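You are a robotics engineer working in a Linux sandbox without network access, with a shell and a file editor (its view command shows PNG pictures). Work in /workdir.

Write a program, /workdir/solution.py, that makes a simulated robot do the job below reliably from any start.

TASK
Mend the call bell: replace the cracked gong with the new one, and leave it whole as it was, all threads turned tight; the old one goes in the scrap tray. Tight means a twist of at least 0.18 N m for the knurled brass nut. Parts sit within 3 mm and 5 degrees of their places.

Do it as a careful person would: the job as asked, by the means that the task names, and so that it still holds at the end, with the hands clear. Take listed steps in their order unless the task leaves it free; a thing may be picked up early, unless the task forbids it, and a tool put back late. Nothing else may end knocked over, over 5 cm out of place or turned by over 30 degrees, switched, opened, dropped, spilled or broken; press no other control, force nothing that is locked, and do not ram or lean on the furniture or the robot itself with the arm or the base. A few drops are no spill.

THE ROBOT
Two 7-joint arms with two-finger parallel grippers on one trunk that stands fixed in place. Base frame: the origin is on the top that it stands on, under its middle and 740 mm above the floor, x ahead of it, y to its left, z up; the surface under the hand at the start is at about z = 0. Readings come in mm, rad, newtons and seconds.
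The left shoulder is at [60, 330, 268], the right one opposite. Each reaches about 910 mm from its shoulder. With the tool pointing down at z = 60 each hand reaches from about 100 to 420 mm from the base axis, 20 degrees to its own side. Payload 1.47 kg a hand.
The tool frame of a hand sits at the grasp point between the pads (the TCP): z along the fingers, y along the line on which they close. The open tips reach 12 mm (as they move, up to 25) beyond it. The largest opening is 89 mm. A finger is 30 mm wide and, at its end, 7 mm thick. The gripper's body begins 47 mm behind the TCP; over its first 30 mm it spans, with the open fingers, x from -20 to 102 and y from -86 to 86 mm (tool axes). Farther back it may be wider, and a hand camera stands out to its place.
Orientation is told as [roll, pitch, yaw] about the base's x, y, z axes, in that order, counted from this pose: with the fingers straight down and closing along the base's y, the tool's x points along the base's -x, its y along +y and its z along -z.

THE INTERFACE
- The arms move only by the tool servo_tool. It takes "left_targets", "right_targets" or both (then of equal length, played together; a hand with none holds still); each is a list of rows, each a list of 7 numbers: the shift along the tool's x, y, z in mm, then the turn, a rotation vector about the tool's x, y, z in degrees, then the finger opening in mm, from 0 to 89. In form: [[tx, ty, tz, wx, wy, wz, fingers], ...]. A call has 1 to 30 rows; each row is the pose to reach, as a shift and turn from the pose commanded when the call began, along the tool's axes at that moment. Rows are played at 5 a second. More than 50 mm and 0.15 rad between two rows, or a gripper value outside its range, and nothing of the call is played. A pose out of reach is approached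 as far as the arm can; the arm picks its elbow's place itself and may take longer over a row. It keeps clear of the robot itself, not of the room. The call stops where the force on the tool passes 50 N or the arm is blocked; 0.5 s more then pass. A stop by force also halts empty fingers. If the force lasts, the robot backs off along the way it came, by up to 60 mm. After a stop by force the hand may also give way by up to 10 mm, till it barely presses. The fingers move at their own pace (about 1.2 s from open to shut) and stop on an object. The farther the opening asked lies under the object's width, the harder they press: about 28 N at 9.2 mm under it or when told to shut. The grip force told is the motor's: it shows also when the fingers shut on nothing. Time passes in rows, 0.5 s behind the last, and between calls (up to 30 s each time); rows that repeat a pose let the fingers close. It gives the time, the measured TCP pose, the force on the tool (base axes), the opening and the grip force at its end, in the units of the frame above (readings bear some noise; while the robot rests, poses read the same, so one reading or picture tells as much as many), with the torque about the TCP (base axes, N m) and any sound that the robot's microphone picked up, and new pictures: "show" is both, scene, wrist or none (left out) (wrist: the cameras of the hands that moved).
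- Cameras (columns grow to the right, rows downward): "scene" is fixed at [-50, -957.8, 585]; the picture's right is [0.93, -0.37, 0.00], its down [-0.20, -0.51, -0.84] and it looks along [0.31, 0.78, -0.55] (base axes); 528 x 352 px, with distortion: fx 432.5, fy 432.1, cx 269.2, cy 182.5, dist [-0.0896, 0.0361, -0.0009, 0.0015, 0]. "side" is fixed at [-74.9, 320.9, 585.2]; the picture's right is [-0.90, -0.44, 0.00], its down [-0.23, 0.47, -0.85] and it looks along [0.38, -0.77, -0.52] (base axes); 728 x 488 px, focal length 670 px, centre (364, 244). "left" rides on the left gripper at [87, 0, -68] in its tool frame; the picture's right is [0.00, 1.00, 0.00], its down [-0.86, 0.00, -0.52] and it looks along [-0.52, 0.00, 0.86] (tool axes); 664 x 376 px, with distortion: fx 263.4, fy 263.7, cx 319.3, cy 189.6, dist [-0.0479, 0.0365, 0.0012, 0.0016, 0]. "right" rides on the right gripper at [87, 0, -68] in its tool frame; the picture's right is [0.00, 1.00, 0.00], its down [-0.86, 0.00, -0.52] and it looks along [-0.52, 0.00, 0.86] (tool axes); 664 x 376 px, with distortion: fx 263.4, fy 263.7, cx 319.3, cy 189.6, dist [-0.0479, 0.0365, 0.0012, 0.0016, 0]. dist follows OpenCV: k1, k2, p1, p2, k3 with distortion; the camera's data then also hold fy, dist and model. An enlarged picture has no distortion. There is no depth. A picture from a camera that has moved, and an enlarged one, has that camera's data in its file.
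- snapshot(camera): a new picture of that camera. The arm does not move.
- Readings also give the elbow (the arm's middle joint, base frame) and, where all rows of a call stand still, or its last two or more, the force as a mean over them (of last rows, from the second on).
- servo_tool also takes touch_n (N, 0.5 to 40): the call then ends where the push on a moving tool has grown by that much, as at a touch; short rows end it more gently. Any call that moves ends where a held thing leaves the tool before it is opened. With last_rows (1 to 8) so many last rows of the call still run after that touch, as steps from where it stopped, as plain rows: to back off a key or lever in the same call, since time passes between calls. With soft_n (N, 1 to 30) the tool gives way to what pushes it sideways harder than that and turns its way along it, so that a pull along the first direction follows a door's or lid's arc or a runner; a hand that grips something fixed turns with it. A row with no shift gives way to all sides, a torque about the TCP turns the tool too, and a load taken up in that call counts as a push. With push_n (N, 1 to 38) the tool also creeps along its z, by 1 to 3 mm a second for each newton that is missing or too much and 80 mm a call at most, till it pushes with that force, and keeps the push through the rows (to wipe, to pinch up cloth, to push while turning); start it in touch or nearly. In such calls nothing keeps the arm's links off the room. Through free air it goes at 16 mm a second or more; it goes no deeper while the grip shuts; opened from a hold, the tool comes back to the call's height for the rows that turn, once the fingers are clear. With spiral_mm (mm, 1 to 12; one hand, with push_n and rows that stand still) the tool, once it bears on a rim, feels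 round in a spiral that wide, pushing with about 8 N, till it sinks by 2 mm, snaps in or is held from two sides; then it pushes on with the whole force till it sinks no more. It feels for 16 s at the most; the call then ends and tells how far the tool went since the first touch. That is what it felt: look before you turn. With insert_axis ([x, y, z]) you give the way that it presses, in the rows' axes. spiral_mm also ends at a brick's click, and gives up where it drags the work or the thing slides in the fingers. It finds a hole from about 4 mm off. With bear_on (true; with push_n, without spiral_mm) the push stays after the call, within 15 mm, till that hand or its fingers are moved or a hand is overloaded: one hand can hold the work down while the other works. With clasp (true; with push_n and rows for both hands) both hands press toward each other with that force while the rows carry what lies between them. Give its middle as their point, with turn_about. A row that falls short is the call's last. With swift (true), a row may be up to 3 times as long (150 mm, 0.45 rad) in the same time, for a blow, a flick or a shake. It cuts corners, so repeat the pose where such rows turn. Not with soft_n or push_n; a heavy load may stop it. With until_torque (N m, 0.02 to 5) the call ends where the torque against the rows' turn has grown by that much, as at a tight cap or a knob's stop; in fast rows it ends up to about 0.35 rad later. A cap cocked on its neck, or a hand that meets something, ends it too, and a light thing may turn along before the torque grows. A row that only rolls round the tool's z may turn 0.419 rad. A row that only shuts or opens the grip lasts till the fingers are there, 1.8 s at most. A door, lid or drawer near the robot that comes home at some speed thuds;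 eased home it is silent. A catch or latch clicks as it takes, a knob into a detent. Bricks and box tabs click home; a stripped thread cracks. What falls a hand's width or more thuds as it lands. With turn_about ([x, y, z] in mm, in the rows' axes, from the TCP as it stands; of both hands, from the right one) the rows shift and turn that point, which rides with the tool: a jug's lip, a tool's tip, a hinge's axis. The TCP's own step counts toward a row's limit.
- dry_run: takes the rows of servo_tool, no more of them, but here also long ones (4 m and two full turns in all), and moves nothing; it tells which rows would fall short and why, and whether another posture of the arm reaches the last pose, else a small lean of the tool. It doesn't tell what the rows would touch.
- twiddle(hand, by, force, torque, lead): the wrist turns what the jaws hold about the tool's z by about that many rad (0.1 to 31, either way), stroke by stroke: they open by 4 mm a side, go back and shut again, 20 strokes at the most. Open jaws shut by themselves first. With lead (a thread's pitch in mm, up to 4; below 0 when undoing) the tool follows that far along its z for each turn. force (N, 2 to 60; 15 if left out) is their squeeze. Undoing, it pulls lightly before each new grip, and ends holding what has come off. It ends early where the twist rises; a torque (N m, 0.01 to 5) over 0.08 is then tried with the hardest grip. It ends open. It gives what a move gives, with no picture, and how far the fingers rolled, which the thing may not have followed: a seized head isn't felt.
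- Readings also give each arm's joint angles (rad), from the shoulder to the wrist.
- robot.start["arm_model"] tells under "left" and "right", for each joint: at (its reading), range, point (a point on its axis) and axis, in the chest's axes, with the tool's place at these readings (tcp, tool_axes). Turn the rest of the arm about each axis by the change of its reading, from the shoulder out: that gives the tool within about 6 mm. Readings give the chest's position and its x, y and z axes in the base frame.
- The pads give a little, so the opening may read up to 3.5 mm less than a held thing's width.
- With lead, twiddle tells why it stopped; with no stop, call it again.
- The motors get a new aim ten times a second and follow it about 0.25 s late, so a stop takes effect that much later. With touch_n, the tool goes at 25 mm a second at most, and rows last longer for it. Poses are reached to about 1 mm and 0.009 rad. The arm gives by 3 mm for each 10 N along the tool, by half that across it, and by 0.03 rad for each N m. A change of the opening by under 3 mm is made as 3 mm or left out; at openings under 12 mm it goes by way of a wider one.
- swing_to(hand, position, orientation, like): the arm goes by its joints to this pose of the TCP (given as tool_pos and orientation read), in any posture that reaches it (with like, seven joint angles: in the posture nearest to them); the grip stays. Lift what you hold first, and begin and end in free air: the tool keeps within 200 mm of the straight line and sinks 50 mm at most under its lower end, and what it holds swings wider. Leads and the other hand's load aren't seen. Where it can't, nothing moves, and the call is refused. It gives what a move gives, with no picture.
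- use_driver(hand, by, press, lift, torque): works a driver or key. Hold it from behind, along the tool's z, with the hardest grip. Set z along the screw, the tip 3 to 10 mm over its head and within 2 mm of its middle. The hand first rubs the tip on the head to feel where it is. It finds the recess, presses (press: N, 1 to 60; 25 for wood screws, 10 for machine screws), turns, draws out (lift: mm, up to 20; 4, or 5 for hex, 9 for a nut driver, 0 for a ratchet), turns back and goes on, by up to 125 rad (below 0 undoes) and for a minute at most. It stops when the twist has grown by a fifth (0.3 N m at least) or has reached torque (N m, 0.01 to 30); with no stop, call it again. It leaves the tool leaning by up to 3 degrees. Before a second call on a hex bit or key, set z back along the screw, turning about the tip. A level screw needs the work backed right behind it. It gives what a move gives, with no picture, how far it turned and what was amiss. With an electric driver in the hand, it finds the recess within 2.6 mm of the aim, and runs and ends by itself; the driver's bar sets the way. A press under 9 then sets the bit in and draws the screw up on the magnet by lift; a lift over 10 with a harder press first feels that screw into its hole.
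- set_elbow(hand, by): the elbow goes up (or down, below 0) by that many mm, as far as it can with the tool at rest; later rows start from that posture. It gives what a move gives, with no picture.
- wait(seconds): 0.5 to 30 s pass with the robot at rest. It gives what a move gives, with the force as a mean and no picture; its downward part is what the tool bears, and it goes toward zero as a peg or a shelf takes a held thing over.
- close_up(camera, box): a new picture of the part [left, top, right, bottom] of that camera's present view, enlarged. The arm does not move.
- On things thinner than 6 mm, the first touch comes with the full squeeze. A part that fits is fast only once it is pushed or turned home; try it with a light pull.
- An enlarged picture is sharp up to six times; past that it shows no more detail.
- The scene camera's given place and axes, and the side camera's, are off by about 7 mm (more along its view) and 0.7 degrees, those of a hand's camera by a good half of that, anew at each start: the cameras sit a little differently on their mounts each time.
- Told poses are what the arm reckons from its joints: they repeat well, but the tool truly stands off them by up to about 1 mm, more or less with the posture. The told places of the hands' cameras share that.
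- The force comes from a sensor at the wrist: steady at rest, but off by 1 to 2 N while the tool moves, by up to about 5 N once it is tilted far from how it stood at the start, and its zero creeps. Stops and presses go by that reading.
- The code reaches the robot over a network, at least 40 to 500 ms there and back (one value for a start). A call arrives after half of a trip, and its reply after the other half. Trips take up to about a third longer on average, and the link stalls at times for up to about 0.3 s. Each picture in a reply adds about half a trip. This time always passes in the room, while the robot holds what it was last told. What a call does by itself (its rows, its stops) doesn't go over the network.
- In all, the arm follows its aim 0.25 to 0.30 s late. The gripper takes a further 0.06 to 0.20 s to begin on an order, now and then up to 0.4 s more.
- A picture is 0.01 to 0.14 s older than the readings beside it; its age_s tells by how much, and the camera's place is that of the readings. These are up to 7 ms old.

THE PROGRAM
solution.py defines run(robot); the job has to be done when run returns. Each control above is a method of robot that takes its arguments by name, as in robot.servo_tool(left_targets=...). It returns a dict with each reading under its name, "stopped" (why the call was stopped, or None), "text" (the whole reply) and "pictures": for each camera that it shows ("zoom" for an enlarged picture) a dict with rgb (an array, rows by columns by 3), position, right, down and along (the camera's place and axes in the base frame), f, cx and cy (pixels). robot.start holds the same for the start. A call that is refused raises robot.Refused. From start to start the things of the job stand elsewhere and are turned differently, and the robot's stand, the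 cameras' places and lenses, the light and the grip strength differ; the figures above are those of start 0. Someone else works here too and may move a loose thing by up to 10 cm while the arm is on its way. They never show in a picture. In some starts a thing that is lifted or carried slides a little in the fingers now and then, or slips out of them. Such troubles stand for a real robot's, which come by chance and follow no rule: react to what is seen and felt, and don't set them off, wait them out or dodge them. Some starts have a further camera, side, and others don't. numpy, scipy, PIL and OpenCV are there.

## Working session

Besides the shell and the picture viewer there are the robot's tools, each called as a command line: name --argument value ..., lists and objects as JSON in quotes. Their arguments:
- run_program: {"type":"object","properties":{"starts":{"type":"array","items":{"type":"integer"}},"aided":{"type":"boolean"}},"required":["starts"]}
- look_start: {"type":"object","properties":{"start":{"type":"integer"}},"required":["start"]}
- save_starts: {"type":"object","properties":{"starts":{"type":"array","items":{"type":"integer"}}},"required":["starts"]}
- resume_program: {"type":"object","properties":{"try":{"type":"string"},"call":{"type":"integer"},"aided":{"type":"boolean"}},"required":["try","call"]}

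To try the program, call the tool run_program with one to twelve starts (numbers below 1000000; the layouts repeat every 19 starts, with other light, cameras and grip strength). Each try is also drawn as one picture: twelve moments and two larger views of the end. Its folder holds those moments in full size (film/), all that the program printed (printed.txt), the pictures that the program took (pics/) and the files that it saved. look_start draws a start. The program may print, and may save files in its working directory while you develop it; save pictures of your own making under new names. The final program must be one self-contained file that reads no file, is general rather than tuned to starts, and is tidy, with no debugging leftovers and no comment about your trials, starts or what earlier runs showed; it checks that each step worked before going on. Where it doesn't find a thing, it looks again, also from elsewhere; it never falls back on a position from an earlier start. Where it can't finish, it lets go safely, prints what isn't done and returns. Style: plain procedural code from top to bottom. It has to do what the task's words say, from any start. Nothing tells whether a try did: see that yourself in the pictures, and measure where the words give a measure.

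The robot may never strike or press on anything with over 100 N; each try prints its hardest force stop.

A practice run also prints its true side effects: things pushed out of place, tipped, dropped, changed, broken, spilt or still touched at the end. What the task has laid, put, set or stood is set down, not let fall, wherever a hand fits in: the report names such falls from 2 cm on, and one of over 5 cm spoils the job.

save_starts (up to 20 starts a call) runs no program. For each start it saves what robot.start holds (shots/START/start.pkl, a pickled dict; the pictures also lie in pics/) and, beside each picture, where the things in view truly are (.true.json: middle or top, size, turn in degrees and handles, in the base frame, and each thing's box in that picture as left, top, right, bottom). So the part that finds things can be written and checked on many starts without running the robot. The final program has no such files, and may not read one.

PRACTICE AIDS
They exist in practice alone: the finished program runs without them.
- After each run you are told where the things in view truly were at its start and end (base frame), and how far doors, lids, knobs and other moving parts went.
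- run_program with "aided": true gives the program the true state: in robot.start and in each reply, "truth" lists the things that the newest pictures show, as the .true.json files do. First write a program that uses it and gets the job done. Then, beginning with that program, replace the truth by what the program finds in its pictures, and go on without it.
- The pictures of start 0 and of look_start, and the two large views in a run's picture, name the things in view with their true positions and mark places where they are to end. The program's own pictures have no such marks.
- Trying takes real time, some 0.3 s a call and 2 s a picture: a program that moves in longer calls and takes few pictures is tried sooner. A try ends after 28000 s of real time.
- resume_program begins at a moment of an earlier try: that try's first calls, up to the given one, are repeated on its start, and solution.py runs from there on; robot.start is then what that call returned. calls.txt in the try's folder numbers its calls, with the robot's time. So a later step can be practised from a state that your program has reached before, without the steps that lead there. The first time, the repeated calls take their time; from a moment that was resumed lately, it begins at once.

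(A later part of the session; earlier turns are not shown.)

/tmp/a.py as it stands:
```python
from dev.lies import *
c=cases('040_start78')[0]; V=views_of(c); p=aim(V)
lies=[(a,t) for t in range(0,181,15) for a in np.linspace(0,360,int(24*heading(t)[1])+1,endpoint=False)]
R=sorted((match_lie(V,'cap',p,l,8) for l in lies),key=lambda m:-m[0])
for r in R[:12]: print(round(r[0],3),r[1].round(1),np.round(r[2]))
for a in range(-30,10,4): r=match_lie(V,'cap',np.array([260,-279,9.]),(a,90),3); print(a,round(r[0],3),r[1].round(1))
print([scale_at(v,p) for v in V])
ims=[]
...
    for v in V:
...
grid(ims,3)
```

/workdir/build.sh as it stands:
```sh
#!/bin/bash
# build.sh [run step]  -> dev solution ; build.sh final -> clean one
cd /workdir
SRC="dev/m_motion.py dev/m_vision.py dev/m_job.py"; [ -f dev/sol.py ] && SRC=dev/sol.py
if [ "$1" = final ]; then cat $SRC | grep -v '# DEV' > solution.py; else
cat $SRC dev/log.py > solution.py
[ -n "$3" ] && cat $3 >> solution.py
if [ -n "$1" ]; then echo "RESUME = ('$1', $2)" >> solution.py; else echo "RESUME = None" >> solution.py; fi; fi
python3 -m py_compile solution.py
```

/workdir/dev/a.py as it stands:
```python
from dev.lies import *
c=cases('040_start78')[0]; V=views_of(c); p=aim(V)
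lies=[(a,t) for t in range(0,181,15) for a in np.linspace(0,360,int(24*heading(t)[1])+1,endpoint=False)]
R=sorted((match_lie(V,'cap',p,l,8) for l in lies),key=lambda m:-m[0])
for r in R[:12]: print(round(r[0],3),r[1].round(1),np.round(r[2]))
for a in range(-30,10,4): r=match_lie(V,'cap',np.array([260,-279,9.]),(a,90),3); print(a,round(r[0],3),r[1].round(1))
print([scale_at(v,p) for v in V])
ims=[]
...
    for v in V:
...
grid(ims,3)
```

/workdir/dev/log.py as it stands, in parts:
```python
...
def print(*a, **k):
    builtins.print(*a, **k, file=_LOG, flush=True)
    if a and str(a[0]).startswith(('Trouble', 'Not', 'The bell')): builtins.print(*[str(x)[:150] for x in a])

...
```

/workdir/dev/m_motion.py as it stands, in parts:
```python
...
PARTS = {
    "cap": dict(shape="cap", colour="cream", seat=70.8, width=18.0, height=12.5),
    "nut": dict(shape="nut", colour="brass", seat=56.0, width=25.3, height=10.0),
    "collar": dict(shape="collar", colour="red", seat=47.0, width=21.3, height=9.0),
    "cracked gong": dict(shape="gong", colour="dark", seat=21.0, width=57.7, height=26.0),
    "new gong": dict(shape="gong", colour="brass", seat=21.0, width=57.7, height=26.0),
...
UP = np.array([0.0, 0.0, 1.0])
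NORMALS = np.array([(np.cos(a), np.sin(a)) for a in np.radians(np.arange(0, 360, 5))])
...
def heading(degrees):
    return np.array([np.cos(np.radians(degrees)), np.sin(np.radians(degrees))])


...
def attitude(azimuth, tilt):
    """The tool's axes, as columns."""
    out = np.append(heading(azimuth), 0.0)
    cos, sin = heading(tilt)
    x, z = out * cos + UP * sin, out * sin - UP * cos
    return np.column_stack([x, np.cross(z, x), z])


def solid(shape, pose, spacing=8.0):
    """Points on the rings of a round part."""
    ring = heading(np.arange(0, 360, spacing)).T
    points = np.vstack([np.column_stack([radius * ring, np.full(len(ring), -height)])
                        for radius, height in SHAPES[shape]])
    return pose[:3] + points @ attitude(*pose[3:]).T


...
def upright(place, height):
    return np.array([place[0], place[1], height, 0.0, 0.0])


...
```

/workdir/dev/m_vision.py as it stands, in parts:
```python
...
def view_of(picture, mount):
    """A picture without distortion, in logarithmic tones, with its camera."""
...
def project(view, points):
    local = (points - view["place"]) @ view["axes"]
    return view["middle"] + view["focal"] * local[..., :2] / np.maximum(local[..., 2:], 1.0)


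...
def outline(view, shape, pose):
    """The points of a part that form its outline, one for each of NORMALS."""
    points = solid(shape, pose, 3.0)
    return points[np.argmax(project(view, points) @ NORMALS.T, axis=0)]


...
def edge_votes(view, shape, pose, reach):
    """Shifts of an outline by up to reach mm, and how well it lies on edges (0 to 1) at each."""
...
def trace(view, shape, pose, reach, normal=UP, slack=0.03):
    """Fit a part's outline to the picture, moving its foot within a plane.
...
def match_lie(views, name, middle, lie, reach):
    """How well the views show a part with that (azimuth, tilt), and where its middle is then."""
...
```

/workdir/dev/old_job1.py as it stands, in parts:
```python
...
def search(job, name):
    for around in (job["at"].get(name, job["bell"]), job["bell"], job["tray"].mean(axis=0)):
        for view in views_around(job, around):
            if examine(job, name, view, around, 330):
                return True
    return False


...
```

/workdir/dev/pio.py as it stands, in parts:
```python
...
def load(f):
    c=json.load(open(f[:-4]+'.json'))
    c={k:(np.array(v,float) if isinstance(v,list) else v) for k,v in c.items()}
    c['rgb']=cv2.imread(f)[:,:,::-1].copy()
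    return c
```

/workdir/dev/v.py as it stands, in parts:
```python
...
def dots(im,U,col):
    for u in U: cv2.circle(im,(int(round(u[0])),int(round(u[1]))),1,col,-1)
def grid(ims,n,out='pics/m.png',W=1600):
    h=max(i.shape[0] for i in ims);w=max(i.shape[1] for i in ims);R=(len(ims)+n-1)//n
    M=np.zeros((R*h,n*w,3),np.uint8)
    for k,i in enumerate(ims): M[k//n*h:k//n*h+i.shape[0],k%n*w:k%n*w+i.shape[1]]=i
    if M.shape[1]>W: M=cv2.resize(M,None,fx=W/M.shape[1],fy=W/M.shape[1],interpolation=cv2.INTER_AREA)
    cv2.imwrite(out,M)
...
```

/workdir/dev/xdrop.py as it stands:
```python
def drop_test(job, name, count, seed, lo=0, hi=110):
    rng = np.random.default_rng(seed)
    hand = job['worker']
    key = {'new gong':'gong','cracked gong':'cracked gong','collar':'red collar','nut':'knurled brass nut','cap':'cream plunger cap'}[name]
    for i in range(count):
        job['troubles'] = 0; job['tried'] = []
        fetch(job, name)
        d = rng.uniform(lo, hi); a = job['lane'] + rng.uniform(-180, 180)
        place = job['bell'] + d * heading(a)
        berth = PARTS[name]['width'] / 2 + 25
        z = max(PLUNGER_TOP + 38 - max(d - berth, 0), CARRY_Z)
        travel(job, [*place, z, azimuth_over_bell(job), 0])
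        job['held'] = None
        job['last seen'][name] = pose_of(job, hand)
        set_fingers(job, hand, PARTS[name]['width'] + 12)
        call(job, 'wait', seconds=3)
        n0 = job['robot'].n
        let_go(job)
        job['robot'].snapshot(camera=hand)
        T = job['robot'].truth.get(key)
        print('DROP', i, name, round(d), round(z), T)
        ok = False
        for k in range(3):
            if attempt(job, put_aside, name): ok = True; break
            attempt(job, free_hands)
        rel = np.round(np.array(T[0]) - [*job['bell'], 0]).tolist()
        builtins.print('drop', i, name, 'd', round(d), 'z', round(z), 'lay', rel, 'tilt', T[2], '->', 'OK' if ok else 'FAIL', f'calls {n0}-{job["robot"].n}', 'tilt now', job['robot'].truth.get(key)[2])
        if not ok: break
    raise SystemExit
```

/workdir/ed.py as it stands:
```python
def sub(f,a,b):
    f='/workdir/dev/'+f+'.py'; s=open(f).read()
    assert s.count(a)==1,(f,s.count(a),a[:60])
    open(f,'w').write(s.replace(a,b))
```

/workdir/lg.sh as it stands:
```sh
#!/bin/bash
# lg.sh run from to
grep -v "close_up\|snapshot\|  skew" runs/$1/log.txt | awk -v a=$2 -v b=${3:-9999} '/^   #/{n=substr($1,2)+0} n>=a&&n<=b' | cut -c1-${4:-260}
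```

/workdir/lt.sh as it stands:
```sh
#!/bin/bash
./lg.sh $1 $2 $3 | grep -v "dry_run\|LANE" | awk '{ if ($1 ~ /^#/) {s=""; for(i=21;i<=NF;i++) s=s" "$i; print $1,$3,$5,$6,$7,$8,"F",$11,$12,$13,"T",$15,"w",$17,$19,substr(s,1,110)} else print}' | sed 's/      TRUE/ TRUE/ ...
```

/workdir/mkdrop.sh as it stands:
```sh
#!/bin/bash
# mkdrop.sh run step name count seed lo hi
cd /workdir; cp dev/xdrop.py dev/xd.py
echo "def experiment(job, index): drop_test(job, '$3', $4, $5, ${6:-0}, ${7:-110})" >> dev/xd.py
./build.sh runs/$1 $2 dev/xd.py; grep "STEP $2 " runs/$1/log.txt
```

```bash
cd /workdir && cat >> /tmp/a.py <<'E'
ims=[]
for lie in [(-12,90),(41,85)]:
    r=match_lie(V,'cap',np.array([260,-279,9.]),lie,6)
    pose=np.array([*(r[1]+attitude(*lie)[:,2]*6.25),*lie])
    for v in V:
        im=img(v); s,vo=edge_votes(v,'cap',pose,4); dots(im,project(v,outline(v,'cap',pose))+s[np.argmax(vo)],(0,0,255)); ims.append(im[60:320,200:470]); print(lie,vo.max().round(2),s[np.argmax(vo)])
grid(ims,3)
E
cp /tmp/a.py dev/a.py; python3 -m dev.a
```

```text
0.737 [ 264.8 -280.3    8.9] [29. 90.]
0.734 [ 264.5 -281.6    6.9] [43. 90.]
0.728 [ 265.8 -281.6    9. ] [216.  90.]
0.718 [ 264.6 -281.1    5.2] [ 30. 105.]
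0.715 [ 264.2 -280.9    5.8] [315.  75.]
0.71 [ 264.6 -281.2    5.6] [30. 75.]
0.705 [ 264.4 -282.8    8.8] [45. 75.]
0.703 [ 264.7 -280.6    7.6] [302.  90.]
0.702 [ 262.4 -280.7    7.9] [346.  90.]
0.7 [ 264.8 -279.8    5.5] [300.  75.]
0.696 [ 265.7 -281.9    9.1] [210.  75.]
0.694 [ 263.9 -281.4    8.5] [58. 90.]
-30 0.557 [ 261.  -280.2    8.3]
-26 0.585 [ 261.2 -280.3    8.8]
-22 0.643 [ 262.7 -279.8    7.8]
-18 0.696 [ 261.9 -280.2    7.3]
-14 0.828 [ 262.3 -280.4    9.2]
-10 0.814 [ 262.4 -280.5    8.6]
-6 0.714 [ 262.4 -280.8    7.4]
-2 0.643 [ 262.5 -281.     6.7]
2 0.614 [ 261.8 -280.3    5.6]
6 0.601 [ 261.5 -280.3    4.8]
[np.float64(5.2279890134623415), np.float64(4.928360546607465), np.float64(5.296691078046326)]
(-12, 90) 1.0 [4.35 1.45]
(-12, 90) 0.76 [0.  1.5]
(-12, 90) 0.83 [ 2.97 -1.49]
(41, 85) 0.83 [7.22 1.44]
(41, 85) 0.78 [1.48 5.94]
(41, 85) 0.76 [ 2.92 -1.46]
```

View /workdir/pics/m.png

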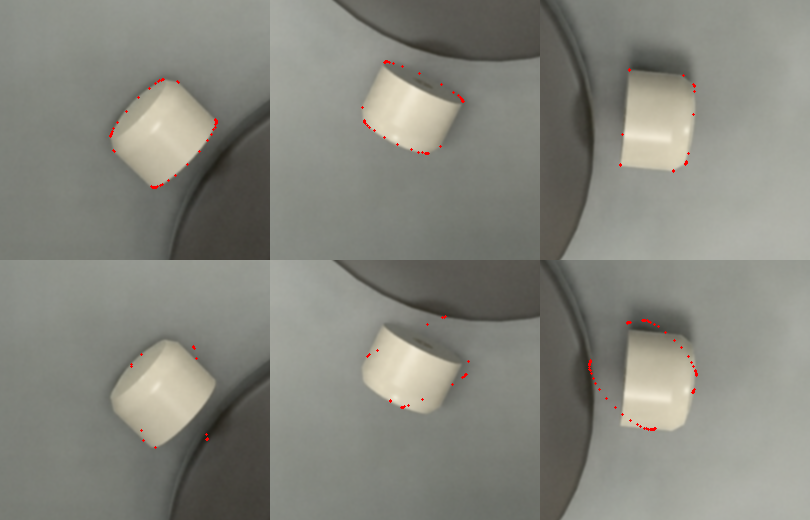

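```bash
cd /workdir && cp dev/m_vision.py bak/m_vision_support.py && cp dev/m_motion.py bak/m_motion_support.py && python3 - <<'E'
from ed import sub
sub('m_vision','''    """The points of a part that form its outline, one for each of NORMALS."""
    points = solid(shape, pose, 3.0)
    return points[np.argmax(project(view, points) @ NORMALS.T, axis=0)]


def contrast(view, pixels):
    half = 0.75 * NORMALS[:, None]
''','''    """Evenly spaced points of a part that form its outline, and the outline's normals there."""
    points, angles = solid(shape, pose, 3.0), np.arange(0, 361, 4)
    hull = points[np.argmax(project(view, points) @ heading(angles), axis=0)]
    along = np.cumsum([0, *np.linalg.norm(np.diff(project(view, hull), axis=0), axis=1)])
    even = np.linspace(0, along[-1], 72, endpoint=False)
    *points, angles = (np.interp(even, along, values) for values in (*hull.T, angles))
    return np.column_stack(points), heading(angles).T


def contrast(view, pixels, normals):
    half = 0.75 * normals[:, None]
''')
sub('m_vision','''    strength = contrast(view, project(view, outline(view, shape, pose))[:, None] + shifts)
''','''    points, normals = outline(view, shape, pose)
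    strength = contrast(view, project(view, points)[:, None] + shifts, normals)
''')
sub('m_vision','''    terms, swell = np.column_stack([NORMALS, np.ones(len(NORMALS))]), 0.0
''','''    swell = 0.0
''')
sub('m_vision','''        points = outline(view, shape, pose) - pose[:3]
        pixels = project(view, pose[:3] + points)
        strength = contrast(view, pixels[:, None] + offsets[:, None] * NORMALS[:, None])
''','''        points, normals = outline(view, shape, pose)
        pixels, points = project(view, points), points - pose[:3]
        terms = np.column_stack([normals, np.ones(len(normals))])
        strength = contrast(view, pixels[:, None] + offsets[:, None] * normals[:, None], normals)
''')
sub('m_vision','''"normals": NORMALS[seen], "edges": (pixels + gaps[:, None] * NORMALS)[seen]}''','''"normals": normals[seen], "edges": (pixels + gaps[:, None] * normals)[seen]}''')
sub('m_motion','''NORMALS = np.array([(np.cos(a), np.sin(a)) for a in np.radians(np.arange(0, 360, 5))])
''','')
E
cat > dev/cmp.py <<'E'
from dev.v import *
import pickle,re,glob,collections
OLD={}; exec(open('bak/m_motion_support.py').read(),OLD); exec(open('bak/m_vision_support.py').read(),OLD)
def nums(s): return np.array([float(x) for x in re.findall(r'-?\d+\.?\d*(?:e[-+]\d+)?',s)])
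def traces(run):
    d='runs/'+run
    files=sorted([f for f in glob.glob(d+'/pics/*.png') if '/000_' not in f], key=lambda f:int(f.split('/')[-1].split('_')[0]))
    jobs=sorted(glob.glob(d+'/job*.pkl'),key=lambda f:int(re.search(r'job(\d+)',f)[1]))
    mount=pickle.load(open(jobs[-1],'rb'))['mount']; W=pickle.load(open(jobs[-1],'rb'))['worker'][0]
    k=0; bell=None; hp=None; mid=None
    for l in open(d+'/log.txt'):
        if re.match(r'   #\d+ (close_up|snapshot)',l): k+=1
        m=re.match(r'   #\d+ \w\w (\w) t\d+ (.*?) F',l)
        if m and m[1]==W: hp=nums(m[2])
        br=re.search(r'\[(.*?)\]',l)
        if l.startswith('HELD'): mid=nums(br[1])
        if l.startswith('BELL'): bell=nums(br[1]); yield f'BELL z{"hi" if hp[2]>125 else "mid" if hp[2]>110 else "lo"}',files[k-1],mount,'base',upright(bell,0),9,UP
        if l.startswith(('SEEN','POST','INHAND')):
            name=re.match(r'\w+ ([a-z ]+) \[',l)[1]; P=PARTS[name]
            if l[0]=='S': yield f'SEEN {name} {"hi" if hp[2]>100 else "lo"}',files[k-1],mount,P['shape'],nums(br[1]),6,UP
            if l[0]=='P': yield f'POST {name}',files[k-1],mount,P['shape'],upright(bell,P['seat']),6,np.append(heading(hp[3]),0)
            if l[0]=='I':
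                p=hp.copy(); p[:3]+=attitude(*hp[3:])@mid; p[2]-=P['height']/2
                yield f'INHAND {name}',files[k-1],mount,P['shape'],p,3,UP
if __name__=='__main__':
    R=collections.defaultdict(list); rng=np.random.default_rng(0)
    for run in sys.argv[1:]:
        for kind,f,mount,shape,pose,reach,n in traces(run):
            v=view_of(load(f),mount); p=pose.copy()
            if kind[0] in 'SB': p[:2]+=rng.normal(0,1,2)
            a=OLD['trace'](v,shape,p,reach,n); b=trace(v,shape,p,reach,n)
            R[kind].append((a['share'],b['share'],a['swell'],b['swell'],np.linalg.norm((a['pose']-b['pose'])[:3])))
            if R[kind][-1][4]>0.5: print('  diff',kind,f,np.round(R[kind][-1],2))
    for k in sorted(R):
        r=np.array(R[k]); print(f'{k:26s} n{len(r):3d} share old {np.percentile(r[:,0],[0,10,50]).round(2)} new {np.percentile(r[:,1],[0,10,50]).round(2)} swell {np.median(r[:,2]):.2f} {np.median(r[:,3]):.2f} max {np.abs(r[:,3]).max():.2f} d {np.percentile(r[:,4],[50,90]).round(2)}')
E
ls -d runs/03[0156]*/pics | tr '\n' ' '; time python3 -m dev.cmp 031_start57 031_start63 031_start66 031_start71 031_start72 035_start78 035_start85; python3 -m dev.lies 039_start78 040_start78
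```

```text
runs/030_start57/pics runs/030_start58/pics runs/030_start59/pics runs/030_start61/pics runs/030_start63/pics runs/030_start64/pics runs/030_start66/pics runs/030_start69/pics runs/030_start70/pics runs/030_start71/pics runs/030_start72/pics runs/030_start73/pics runs/031_start57/pics runs/031_start63/pics runs/031_start66/pics runs/031_start67/pics runs/031_start71/pics runs/031_start72/pics runs/035_start78/pics runs/035_start85/pics runs/035_start86/pics runs/036_start86/pics   diff BELL zhi runs/031_start66/pics/043_zoom.png [ 0.67  0.61 -0.18  0.34  1.06]
  diff POST cracked gong runs/031_start72/pics/167_zoom.png [0.51 0.56 0.31 0.63 0.88]
  diff POST cracked gong runs/035_start78/pics/173_zoom.png [0.58 0.57 0.14 0.62 1.18]
  diff SEEN nut lo runs/035_start78/pics/267_zoom.png [0.   0.   0.   0.   3.29]
  diff BELL zhi runs/035_start78/pics/320_zoom.png [ 0.64  0.67 -0.27  0.27  1.05]
  diff BELL zhi runs/035_start85/pics/043_zoom.png [ 0.65  0.62 -0.15  0.38  1.09]
  diff BELL zlo runs/035_start85/pics/175_zoom.png [ 0.56  0.51 -0.03 -0.44  1.37]
BELL zhi                   n119 share old [0.64 0.71 0.83] new [0.58 0.69 0.82] swell -0.10 -0.07 max 0.38 d [0.02 0.05]
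BELL zlo                   n 57 share old [0.51 0.56 0.62] new [0.44 0.53 0.58] swell -0.13 -0.11 max 0.44 d [0.05 0.14]
BELL zmid                  n 28 share old [0.67 0.71 0.82] new [0.67 0.69 0.79] swell -0.07 -0.04 max 0.15 d [0.02 0.04]
INHAND cap                 n  7 share old [0.79 0.83 0.88] new [0.85 0.89 0.94] swell -0.09 -0.11 max 0.20 d [0.02 0.03]
INHAND collar              n  7 share old [0.94 0.96 0.99] new [0.96 0.96 0.99] swell -0.15 -0.14 max 0.22 d [0.02 0.03]
INHAND new gong            n  7 share old [0.78 0.82 0.89] new [0.79 0.82 0.86] swell -0.38 -0.37 max 0.55 d [0.01 0.03]
INHAND nut                 n  7 share old [0.85 0.89 0.96] new [0.88 0.89 0.92] swell -0.13 -0.14 max 0.20 d [0.03 0.06]
POST cap                   n 21 share old [0.92 0.93 0.96] new [0.92 0.93 0.96] swell -0.04 -0.02 max 0.13 d [0.02 0.05]
POST collar                n 14 share old [0.85 0.88 0.93] new [0.86 0.89 0.93] swell 0.14 0.16 max 0.24 d [0.01 0.03]
POST cracked gong          n  7 share old [0.51 0.56 0.65] new [0.56 0.56 0.62] swell 0.17 0.27 max 0.63 d [0.1 1. ]
POST new gong              n  7 share old [0.64 0.65 0.68] new [0.62 0.63 0.67] swell -0.11 -0.08 max 0.26 d [0.06 0.1 ]
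POST nut                   n 14 share old [0.78 0.82 0.88] new [0.81 0.81 0.85] swell -0.03 -0.02 max 0.06 d [0.04 0.07]
SEEN cap hi                n 14 share old [0.9  0.92 0.99] new [0.9  0.9  0.97] swell -0.04 -0.03 max 0.06 d [0.01 0.01]
SEEN cap lo                n 14 share old [0.65 0.88 0.96] new [0.68 0.9  0.97] swell -0.05 -0.04 max 0.16 d [0.02 0.04]
SEEN collar hi             n 14 share old [0.96 0.96 1.  ] new [0.97 0.97 0.99] swell 0.11 0.13 max 0.14 d [0.01 0.01]
SEEN collar lo             n 14 share old [0.89 0.94 0.99] new [0.94 0.95 0.99] swell 0.03 0.04 max 0.08 d [0.02 0.03]
SEEN cracked gong hi       n  7 share old [0.81 0.82 0.86] new [0.83 0.85 0.89] swell -0.07 -0.05 max 0.15 d [0.02 0.03]
SEEN new gong hi           n 13 share old [0.71 0.78 0.82] new [0.72 0.74 0.82] swell -0.28 -0.26 max 0.36 d [0.02 0.04]
SEEN new gong lo           n 20 share old [0.64 0.68 0.76] new [0.57 0.64 0.72] swell -0.50 -0.46 max 0.63 d [0.05 0.25]
SEEN nut hi                n 15 share old [0.74 0.78 0.88] new [0.72 0.77 0.86] swell 0.03 0.04 max 0.16 d [0.02 0.06]
SEEN nut lo                n 15 share old [0.   0.77 0.9 ] new [0.   0.8  0.88] swell -0.04 -0.03 max 0.11 d [0.04 0.08]
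039_start78 cap aim [ 359. -194.    3.] TRUE [356, -193, 7, -89, 0]
LIE cap 0.86 [ 358.  -193.2    0.4    0.     0. ] [[0.89, -0.05], [0.85, -0.03], [0.97, -0.07]]
    -> (array([ 358. , -193.2,    6.6]), array([0., 0.])) 8.8 s
039_start78 cap aim [ 333. -219.   14.] TRUE [347, -216, 59, -64, 0]
LIE cap 1.13 [ 332.1 -222.8   13.3    0.   180. ] [[0.99, 0.02], [0.89, 0.03], [0.96, 0.01]]
    -> (array([ 332.1, -222.8,    7. ]), array([  0., 180.])) 7.0 s
039_start78 cap aim [ 229. -150.    4.] TRUE [227, -149, 9, -134, 87]
LIE cap 0.93 [ 224.1 -144.9    8.7  135.1   86.5] [[0.97, -0.08], [0.79, -0.06], [1.0, -0.04]]
    -> (array([ 228.5, -149.3,    9.1]), array([135.,  90.])) 6.9 s
039_start78 cap aim [ 301. -354.    3.] TRUE [298, -352, 9, 127, 87]
LIE cap 0.92 [ 294.7 -357.5    8.9 -144.    86.5] [[1.0, -0.02], [0.99, 0.01], [0.99, -0.05]]
    -> (array([ 299.7, -353.8,    9.3]), array([-144.,   90.])) 7.4 s
040_start78 cap aim [ 258. -281.   14.] TRUE [260, -279, 9, -102, 90]
LIE cap 0.9 [ 268.4 -281.9    8.6  -12.9   90. ] [[1.0, 0.01], [0.74, -0.03], [0.96, -0.02]]
    -> (array([ 262.3, -280.5,    8.6]), array([-13.,  90.])) 6.5 s
040_start78 cap aim [ 259. -281.   13.] TRUE [260, -279, 9, -102, 90]
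LIE cap 0.9 [ 268.  -282.1    8.9  -10.9   90. ] [[0.99, -0.01], [0.74, -0.02], [1.0, 0.02]]
    -> (array([ 261.9, -280.9,    8.9]), array([-11.,  90.])) 7.9 s
040_start78 cap aim [ 258. -281.   15.] TRUE [260, -279, 9, -102, 90]
LIE cap 0.91 [ 268.6 -281.8    9.1  -10.9   90. ] [[1.0, 0.02], [0.88, 0.08], [0.97, 0.01]]
    -> (array([ 262.5, -280.6,    9.1]), array([-11.,  90.])) 7.0 s
real	0m15.630s
user	0m14.369s
sys	0m0.870s
```

```bash
cd /workdir && cat > dev/a.py <<'E'
from dev.cmp import *
rng=np.random.default_rng(1); bad=[0,0]; n=0; ims=[]
for run in '031_start57 031_start63 031_start66 031_start71 031_start72 035_start78 035_start85'.split():
    for kind,f,mount,shape,pose,reach,nn in traces(run):
        if kind[0]!='B': continue
        v=view_of(load(f),mount); A=[];B=[];S=[]
        for i in range(3):
            p=pose.copy(); p[:2]+=rng.normal(0,1,2)
            A.append(OLD['trace'](v,shape,p,reach,nn)['pose'][:2]); S.append(trace(v,shape,p,reach,nn)); B.append(S[-1]['pose'][:2])
        m=np.median(A+B,axis=0); ea=np.linalg.norm(A-m,axis=1); eb=np.linalg.norm(B-m,axis=1); n+=3
        bad[0]+=(ea>0.4).sum(); bad[1]+=(eb>0.4).sum()
        if max(*ea,*eb)>0.4:
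            print(kind,f,ea,eb)
            s=S[np.argmax(eb)]; im=img(v); dots(im,s['edges'],(0,0,255)); ims.append(im)
print(bad,n); grid(ims[:6],2,W=1400)
E
python3 -m dev.a
```

```text
BELL zlo runs/031_start57/pics/166_zoom.png [0.02 0.6  0.48] [0.06 0.02 0.05]
BELL zlo runs/031_start63/pics/154_zoom.png [0.16 0.16 0.26] [1.34 1.74 0.51]
BELL zhi runs/031_start66/pics/043_zoom.png [0.01 0.01 0.01] [0.19 1.05 1.05]
BELL zhi runs/031_start66/pics/250_zoom.png [0.54 0.46 0.54] [0.47 0.48 0.49]
BELL zhi runs/031_start71/pics/043_zoom.png [0.05 0.76 0.86] [0.05 0.01 0.01]
BELL zlo runs/031_start71/pics/151_zoom.png [0.01 0.05 0.02] [0.14 0.08 1.98]
BELL zhi runs/031_start71/pics/297_zoom.png [0.79 0.62 0.05] [0. 0. 0.]
BELL zhi runs/035_start78/pics/043_zoom.png [0.   0.03 0.  ] [1.05 0.31 1.05]
BELL zhi runs/035_start78/pics/320_zoom.png [0.51 0.57 0.51] [0.52 0.53 0.53]
[np.int64(12), np.int64(14)] 612
```

View /workdir/pics/m.png

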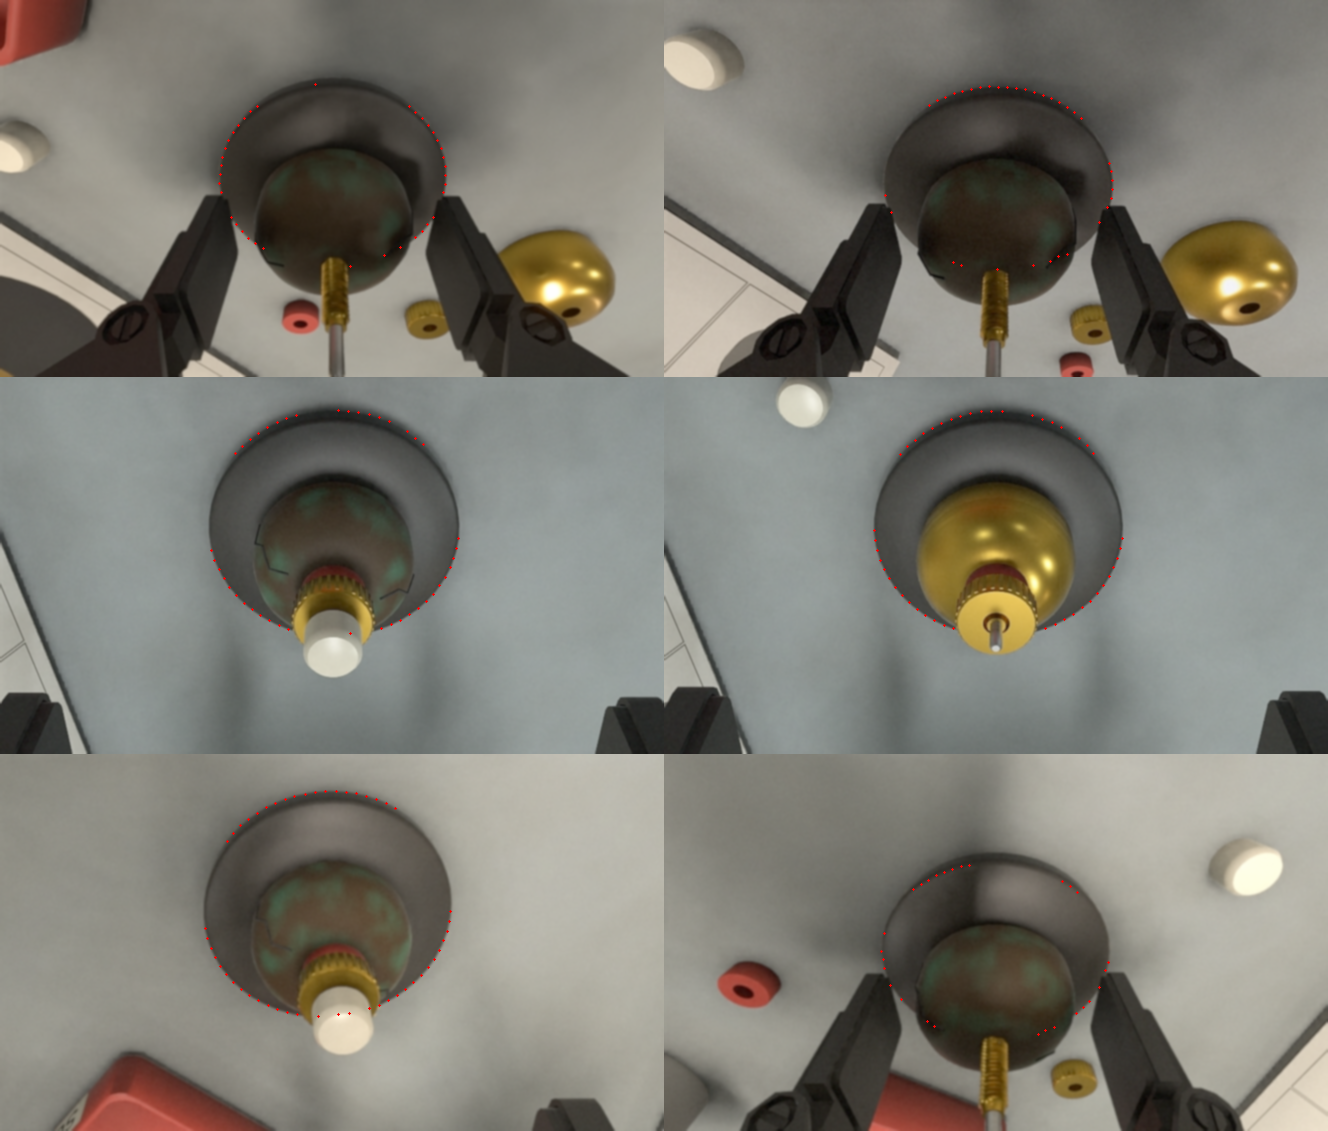

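```bash
cd /workdir && ./mkdrop.sh 035_start78 11 cap 7 2 0 110
```

```text
STEP 11 fit_cap after call 322
```

resume_program --try "035_start78" --call 322 --aided true

```text
start 78: the program ran to its end; ended at 874 s after 88 calls; force stops 0; side effects: none; picture: runs/041_start78/film.png
truly, at the start (base frame, mm): gong middle [173.0, -156.0, 13.0], turned -145.0 degrees; red collar middle [320.0, -280.0, 51.0], turned -90.0 degrees; knurled brass nut middle [320.0, -280.0, 61.0], turned -90.0 degrees; cream plunger cap middle [320.0, -280.0, 77.0], turned -90.0 degrees; cracked gong middle [320.0, -280.0, 34.0], turned -90.0 degrees; scrap top [314.0, -439.0, 4.0], turned -91.0 degrees; brown cover frame middle [350.0, 95.0, 5.0], turned -3.0 degrees; scrap tray middle [314.0, -439.0, 15.0], turned -91.0 degrees; call bell leaflet middle [549.0, -290.0, 133.0], turned -92.0 degrees; black bell base middle [320.0, -280.0, 40.0], turned -90.0 degrees; red lens middle [360.0, 225.0, 6.0], turned -90.0 degrees; green fuse carrier middle [440.0, 250.0, 11.0], turned -91.0 degrees
truly, at the end (base frame, mm): gong middle [321.0, -281.0, 34.0], turned -137.0 degrees; red collar middle [321.0, -281.0, 51.0], turned -97.0 degrees; knurled brass nut middle [320.0, -281.0, 61.0], turned -116.0 degrees; cream plunger cap middle [135.0, -343.0, 7.0], turned 69.0 degrees; cracked gong middle [314.0, -444.0, 17.0], turned -123.0 degrees; scrap top [314.0, -439.0, 4.0], turned -91.0 degrees; scrap tray middle [314.0, -439.0, 15.0], turned -91.0 degrees; black bell base middle [320.0, -281.0, 40.0], turned -89.0 degrees; call bell leaflet middle [549.0, -290.0, 133.0], turned -92.0 degrees; brown cover frame middle [350.0, 95.0, 5.0], turned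 -3.0 degrees; red lens middle [360.0, 225.0, 6.0], turned -90.0 degrees; green fuse carrier middle [440.0, 250.0, 11.0], turned -91.0 degrees
Trouble: the hand finds no room within reach.
Trouble: the hand finds no room within reach.
Trouble: the hand finds no room within reach.
drop 0 cap d 29 z 117 lay [-186.0, -62.0, 7.0] tilt 0 -> FAIL calls 336-410 tilt now 0
```

```bash
cd /workdir && sed -i 's/^    raise SystemExit$//' dev/xdrop.py && cat > mkdrop.sh <<'E'
#!/bin/bash
# mkdrop.sh run step name,name count seed lo hi
cd /workdir; cp dev/xdrop.py dev/xd.py
cat >> dev/xd.py <<F
def experiment(job, index):
    for k, name in enumerate('$3'.split(',')): drop_test(job, name, $4, $5 + k, ${6:-0}, ${7:-110})
    raise SystemExit
F
./build.sh runs/$1 $2 dev/xd.py; grep "STEP $2 " runs/$1/log.txt
E
./mkdrop.sh 035_start85 8 collar,nut,cap 4 10 0 100
```

```text
STEP 8 fit_loose collar after call 177
```

resume_program --try "035_start85" --call 177 --aided true

```text
start 85: the program ran to its end; ended at 2705 s after 947 calls; force stops 0; side effects: none; picture: runs/042_start85/film.png
truly, at the start (base frame, mm): gong middle [191.0, -35.0, 13.0], turned 101.0 degrees; red collar middle [270.0, -230.0, 51.0], turned -90.0 degrees; knurled brass nut middle [270.0, -230.0, 61.0], turned -90.0 degrees; cream plunger cap middle [270.0, -230.0, 77.0], turned -90.0 degrees; cracked gong middle [270.0, -230.0, 34.0], turned -90.0 degrees; scrap top [277.0, -385.0, 4.0], turned -101.0 degrees; call bell leaflet middle [498.0, -293.0, 133.0], turned -88.0 degrees; scrap tray middle [277.0, -385.0, 15.0], turned -101.0 degrees; brown cover frame middle [300.0, 145.0, 5.0], turned -3.0 degrees; black bell base middle [270.0, -230.0, 40.0], turned -90.0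 degrees
truly, at the end (base frame, mm): gong middle [267.0, -231.0, 34.0], turned 101.0 degrees; red collar middle [284.0, 23.0, 5.0], turned 73.0 degrees; knurled brass nut middle [426.0, -148.0, 12.0], turned 168.0 degrees; cream plunger cap middle [-113.0, -231.0, 9.0], turned -45.0 degrees; cracked gong middle [277.0, -388.0, 17.0], turned -48.0 degrees; scrap top [276.0, -391.0, 4.0], turned -99.0 degrees; brown cover frame middle [300.0, 145.0, 5.0], turned -3.0 degrees; red lens middle [310.0, 275.0, 6.0], turned -90.0 degrees; green fuse carrier middle [390.0, 300.0, 11.0], turned -91.0 degrees; scrap tray middle [276.0, -391.0, 15.0], turned -99.0 degrees
drop 0 collar d 96 z 66 lay [-88.0, 36.0, 5.0] tilt 180 -> OK calls 191-222 tilt now 180
drop 1 collar d 83 z 70 lay [-94.0, 38.0, 5.0] tilt 180 -> OK calls 235-266 tilt now 180
drop 2 collar d 51 z 101 lay [-102.0, 23.0, 10.0] tilt 90 -> OK calls 280-313 tilt now 0
drop 3 collar d 69 z 84 lay [59.0, 22.0, 5.0] tilt 0 -> OK calls 326-357 tilt now 0
drop 0 nut d 13 z 117 lay [-1.0, -56.0, 12.0] tilt 90 -> OK calls 371-449 tilt now 180
drop 1 nut d 60 z 95 lay [-7.0, 61.0, 5.0] tilt 0 -> OK calls 462-493 tilt now 0
Trouble: the hand finds no room within reach.
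Trouble: the hand finds no room within reach.
Trouble: the hand finds no room within reach.
drop 2 nut d 15 z 117 lay [159.0, 84.0, 12.0] tilt 90 -> FAIL calls 507-530 tilt now 90
drop 0 cap d 25 z 117 lay [14.0, 93.0, 9.0] tilt 89 -> OK calls 543-700 tilt now 0
drop 1 cap d 19 z 117 lay [-134.0, 58.0, 7.0] tilt 0 -> OK calls 714-745 tilt now 0
Trouble: the cap is not in sight.
Trouble: the cap is not in sight.
Trouble: the cap is not in sight.
drop 2 cap d 35 z 116 lay [-380.0, 1.0, 9.0] tilt 90 -> FAIL calls 759-1124 tilt now 90
```

```bash
cd /workdir; ./lt.sh 042_start85 371 700 170 | grep -v "SEEN\|PATCH" | grep -B1 -A1 "touch\|CHOSE\|LIE\|DROP\|Trouble\|HELD\|tray" | grep -v "^--" | grep "touch\|CHOSE\|LIE\|DROP\|Trouble\|HELD\|TRUE" | cut -c1-150 | sed 's/stopped in row//; s/(right hand)//' | head -120
```

```text
DROP 0 nut 13 117 ([266.0, -288.0, 12.0], 176.0, 90)
LIE nut 0.97 [ 266.2 -282.9   13.    86.4   90. ] [[0.97, -0.04], [0.75, -0.41], [0.82, -0.15]]
CHOSE 62.0 [ 265.9 -287.5   35.1   86.4  -24. ] 2.8
LIE nut 0.97 [ 266.4 -283.1   13.3   86.4   90. ] [[0.97, -0.05], [0.71, -0.51], [0.83, -0.16]]
CHOSE 64.6 [ 265.7 -294.2   35.    86.4   36. ] 4.8
HELD {'name': 'nut', 'middle': array([-8.28679463,  0.        , 21.73239612]), 'square': np.False_, 'tilt': np.float64(-53.78872596810414)}
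 TRUE nut [266, -288, 21] y176 t90
CHOSE 13.3 [ 214.3 -142.1   29.6  106.6  -36. ] 25.5
 TRUE nut [220, -160, 27] y163 t162
#418 r 214.5 -141.8 29.1 106.8 F 0.8 0.3 0.1 T -0.07 w 26.1 28   9 : touch
 TRUE nut [220, -160, 16] y163 t162
LIE nut 1.06 [ 219.2 -154.5    0.6  135.     2.8] [[0.65, -0.22], [0.93, -0.37], [0.76, 0.08]]
CHOSE 0.6 [ 219.4 -154.6   27.8  152.7    0. ] 17.6
 TRUE nut [220, -154, 5] y155 t180
HELD {'name': 'nut', 'middle': array([-0.1074702 , -0.        , 22.99837491]), 'square': np.True_, 'tilt': 0.0}
 TRUE nut [220, -155, 13] y155 t180
CHOSE 6.4 [ 211.5 -148.2   28.   140.2    0. ] 30.0
 TRUE nut [212, -148, 15] y143 t180
#446 r 211.6 -147.7 28.1 140.5 F 0.4 -0.6 0.7 T -0.01 w 25.0 28   9 : touch
 TRUE nut [212, -148, 5] y143 t180
CHOSE 0.2 [ 211.3 -147.5   27.8  140.3    0. ] 30.0
 TRUE nut [212, -148, 5] y142 t180
HELD {'name': 'nut', 'middle': array([ 0.21778164,  0.        , 22.40008471]), 'square': np.True_, 'tilt': 0.0}
DROP 1 nut 60 95 ([260.0, -171.0, 5.0], 97.0, 0)
LIE nut 1.05 [ 259.2 -171.3    1.   169.2    3.6] [[0.76, -0.52], [0.94, -0.36], [0.67, -0.0]]
CHOSE 10.6 [ 259.  -167.9   30.8   98.5   16. ] 10.2
 TRUE nut [260, -171, 5] y98 t0
HELD {'name': 'nut', 'middle': array([-10.88691118,   0.        ,  23.51094229]), 'square': np.False_, 'tilt': np.float64(15.985522484149968)}
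 TRUE nut [260, -171, 13] y98 t0
CHOSE 7.9 [ 225.6 -136.2   30.6  108.7   16. ] 29.2
 TRUE nut [228, -140, 15] y108 t0
#490 r 226.4 -136.4 30.7 108.5 F 0.3 -0.3 0.4 T -0.01 w 25.0 28   9 : touch
 TRUE nut [228, -140, 5] y108 t0
CHOSE 0.2 [ 227.1 -139.5   27.8  108.7    0. ] 30.0
 TRUE nut [227, -140, 5] y108 t0
HELD {'name': 'nut', 'middle': array([-0.08867553,  0.        , 22.99918859]), 'square': np.True_, 'tilt': 0.0}
DROP 2 nut 15 117 ([426.0, -148.0, 12.0], 168.0, 90)
LIE nut 1.01 [ 424.6 -153.2   12.4 -102.8   88. ] [[0.94, 0.06], [0.79, -0.01], [0.74, -0.05]]
Trouble: the hand finds no room within reach.
Trouble: the hand finds no room within reach.
Trouble: the hand finds no room within reach.
CHOSE 1.7 [ 327.5 -291.9   27.9   98.1    0. ] 12.3
HELD {'name': 'cap', 'middle': array([ 0.02349533, -0.        , 21.4494438 ]), 'square': np.True_, 'tilt': 0.0}
DROP 0 cap 25 117 ([281.0, -139.0, 9.0], -157.0, 89)
LIE cap 0.82 [ 282.4 -144.1   10.3  -72.    91.5] [[0.83, -0.05], [0.82, -0.03], [0.85, -0.06]]
CHOSE 52.6 [ 278.9 -133.5   31.4  108.   -36. ] 2.3
 TRUE cap [281, -139, 9] y-160 t90
HELD {'name': 'cap', 'middle': array([ 9.18973894,  0.        , 20.75277548]), 'square': np.False_, 'tilt': np.float64(53.78872596810413)}
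 TRUE cap [281, -139, 16] y-160 t90
CHOSE 19.8 [156.3 -99.4  27.3   2.9  53.8] 27.8
 TRUE cap [178, -98, 31] y13 t179
#575 r 155.8 -99.2 26.9 2.9 F 0.4 0.2 0.6 T -0.02 w 17.6 28   9 : touch
 TRUE cap [178, -98, 20] y13 t179
LIE cap 0.81 [165.8 -99.4   9.1  28.8  90. ] [[0.85, -0.03], [0.85, -0.01], [0.86, 0.1]]
CHOSE 64.6 [ 163.5 -100.7   29.5  208.8   -8. ] 30.0
 TRUE cap [161, -102, 9] y119 t90
HELD {'name': 'cap', 'middle': array([ 6.93635615,  0.        , 19.48254502]), 'square': np.False_, 'tilt': np.float64(81.80668736549114)}
 TRUE cap [161, -102, 17] y118 t90
CHOSE 12.8 [ 150.1 -106.2   29.3  159.    -8.2] 30.0
 TRUE cap [148, -105, 19] y68 t90
#605 r 150.2 -105.5 29.3 158.9 F 0.1 -0.1 0.0 T -0.01 w 17.6 28   8 : touch
 TRUE cap [148, -105, 9] y69 t90
LIE cap 0.92 [ 141.8 -102.8    9.7  158.4   90. ] [[0.99, -0.05], [1.0, -0.06], [1.0, -0.06]]
CHOSE 18.4 [ 152.2 -106.9   31.4  -21.6  -36. ] 24.1
HELD {'name': 'cap', 'middle': array([ 9.19132589, -0.        , 20.6133848 ]), 'square': np.False_, 'tilt': np.float64(53.903440702876196)}
 TRUE cap [149, -105, 17] y69 t90
CHOSE 10.2 [ 144.9 -127.4   27.3    2.3   53.9] 27.4
 TRUE cap [167, -126, 34] y173 t0
#635 r 143.9 -127.2 27.1 2.3 F 0.4 0.3 0.3 T -0.02 w 17.6 28   9 : touch
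 TRUE cap [166, -126, 25] y173 t0
LIE cap 1.12 [ 137.  -131.8   13.4    0.   180. ] [[0.94, 0.02], [0.93, -0.0], [0.99, -0.01]]
CHOSE 195.6 [ 143.2 -132.5   31.3   -6.2  -36. ] 26.8
 TRUE cap [137, -131, 7] y3 t180
HELD {'name': 'cap', 'middle': array([ 9.60407073,  0.        , 23.61397589]), 'square': np.False_, 'tilt': np.float64(144.01776013937)}
 TRUE cap [137, -131, 15] y3 t180
CHOSE 24.3 [204.8 -48.5  27.2 -31.7  54. ] 18.0
 TRUE cap [226, -62, 36] y39 t92
#669 r 205.4 -48.1 27.2 -31.9 F 0.8 0.3 -0.7 T -0.09 w 17.9 28   10 : touch
 TRUE cap [226, -61, 25] y38 t92
LIE cap 0.94 [272.8 -89.7   1.1   0.    0. ] [[1.0, -0.04], [0.96, -0.05], [1.0, -0.06]]
CHOSE 0.3 [272.8 -89.7  27.9 -56.5   0. ] 30.0
 TRUE cap [273, -90, 7] y-153 t0
HELD {'name': 'cap', 'middle': array([ 0.07928218, -0.        , 21.95060951]), 'square': np.True_, 'tilt': 0.0}
 TRUE cap [273, -90, 15] y-153 t0
CHOSE 17.8 [135.9 -93.8  28.2 -77.8   0. ] 30.0
 TRUE cap [137, -94, 16] y-174 t0
#697 r 136.1 -93.1 27.9 -77.6 F 0.5 -0.4 -0.1 T -0.01 w 17.9 28   9 : touch
 TRUE cap [136, -94, 7] y-174 t0
```

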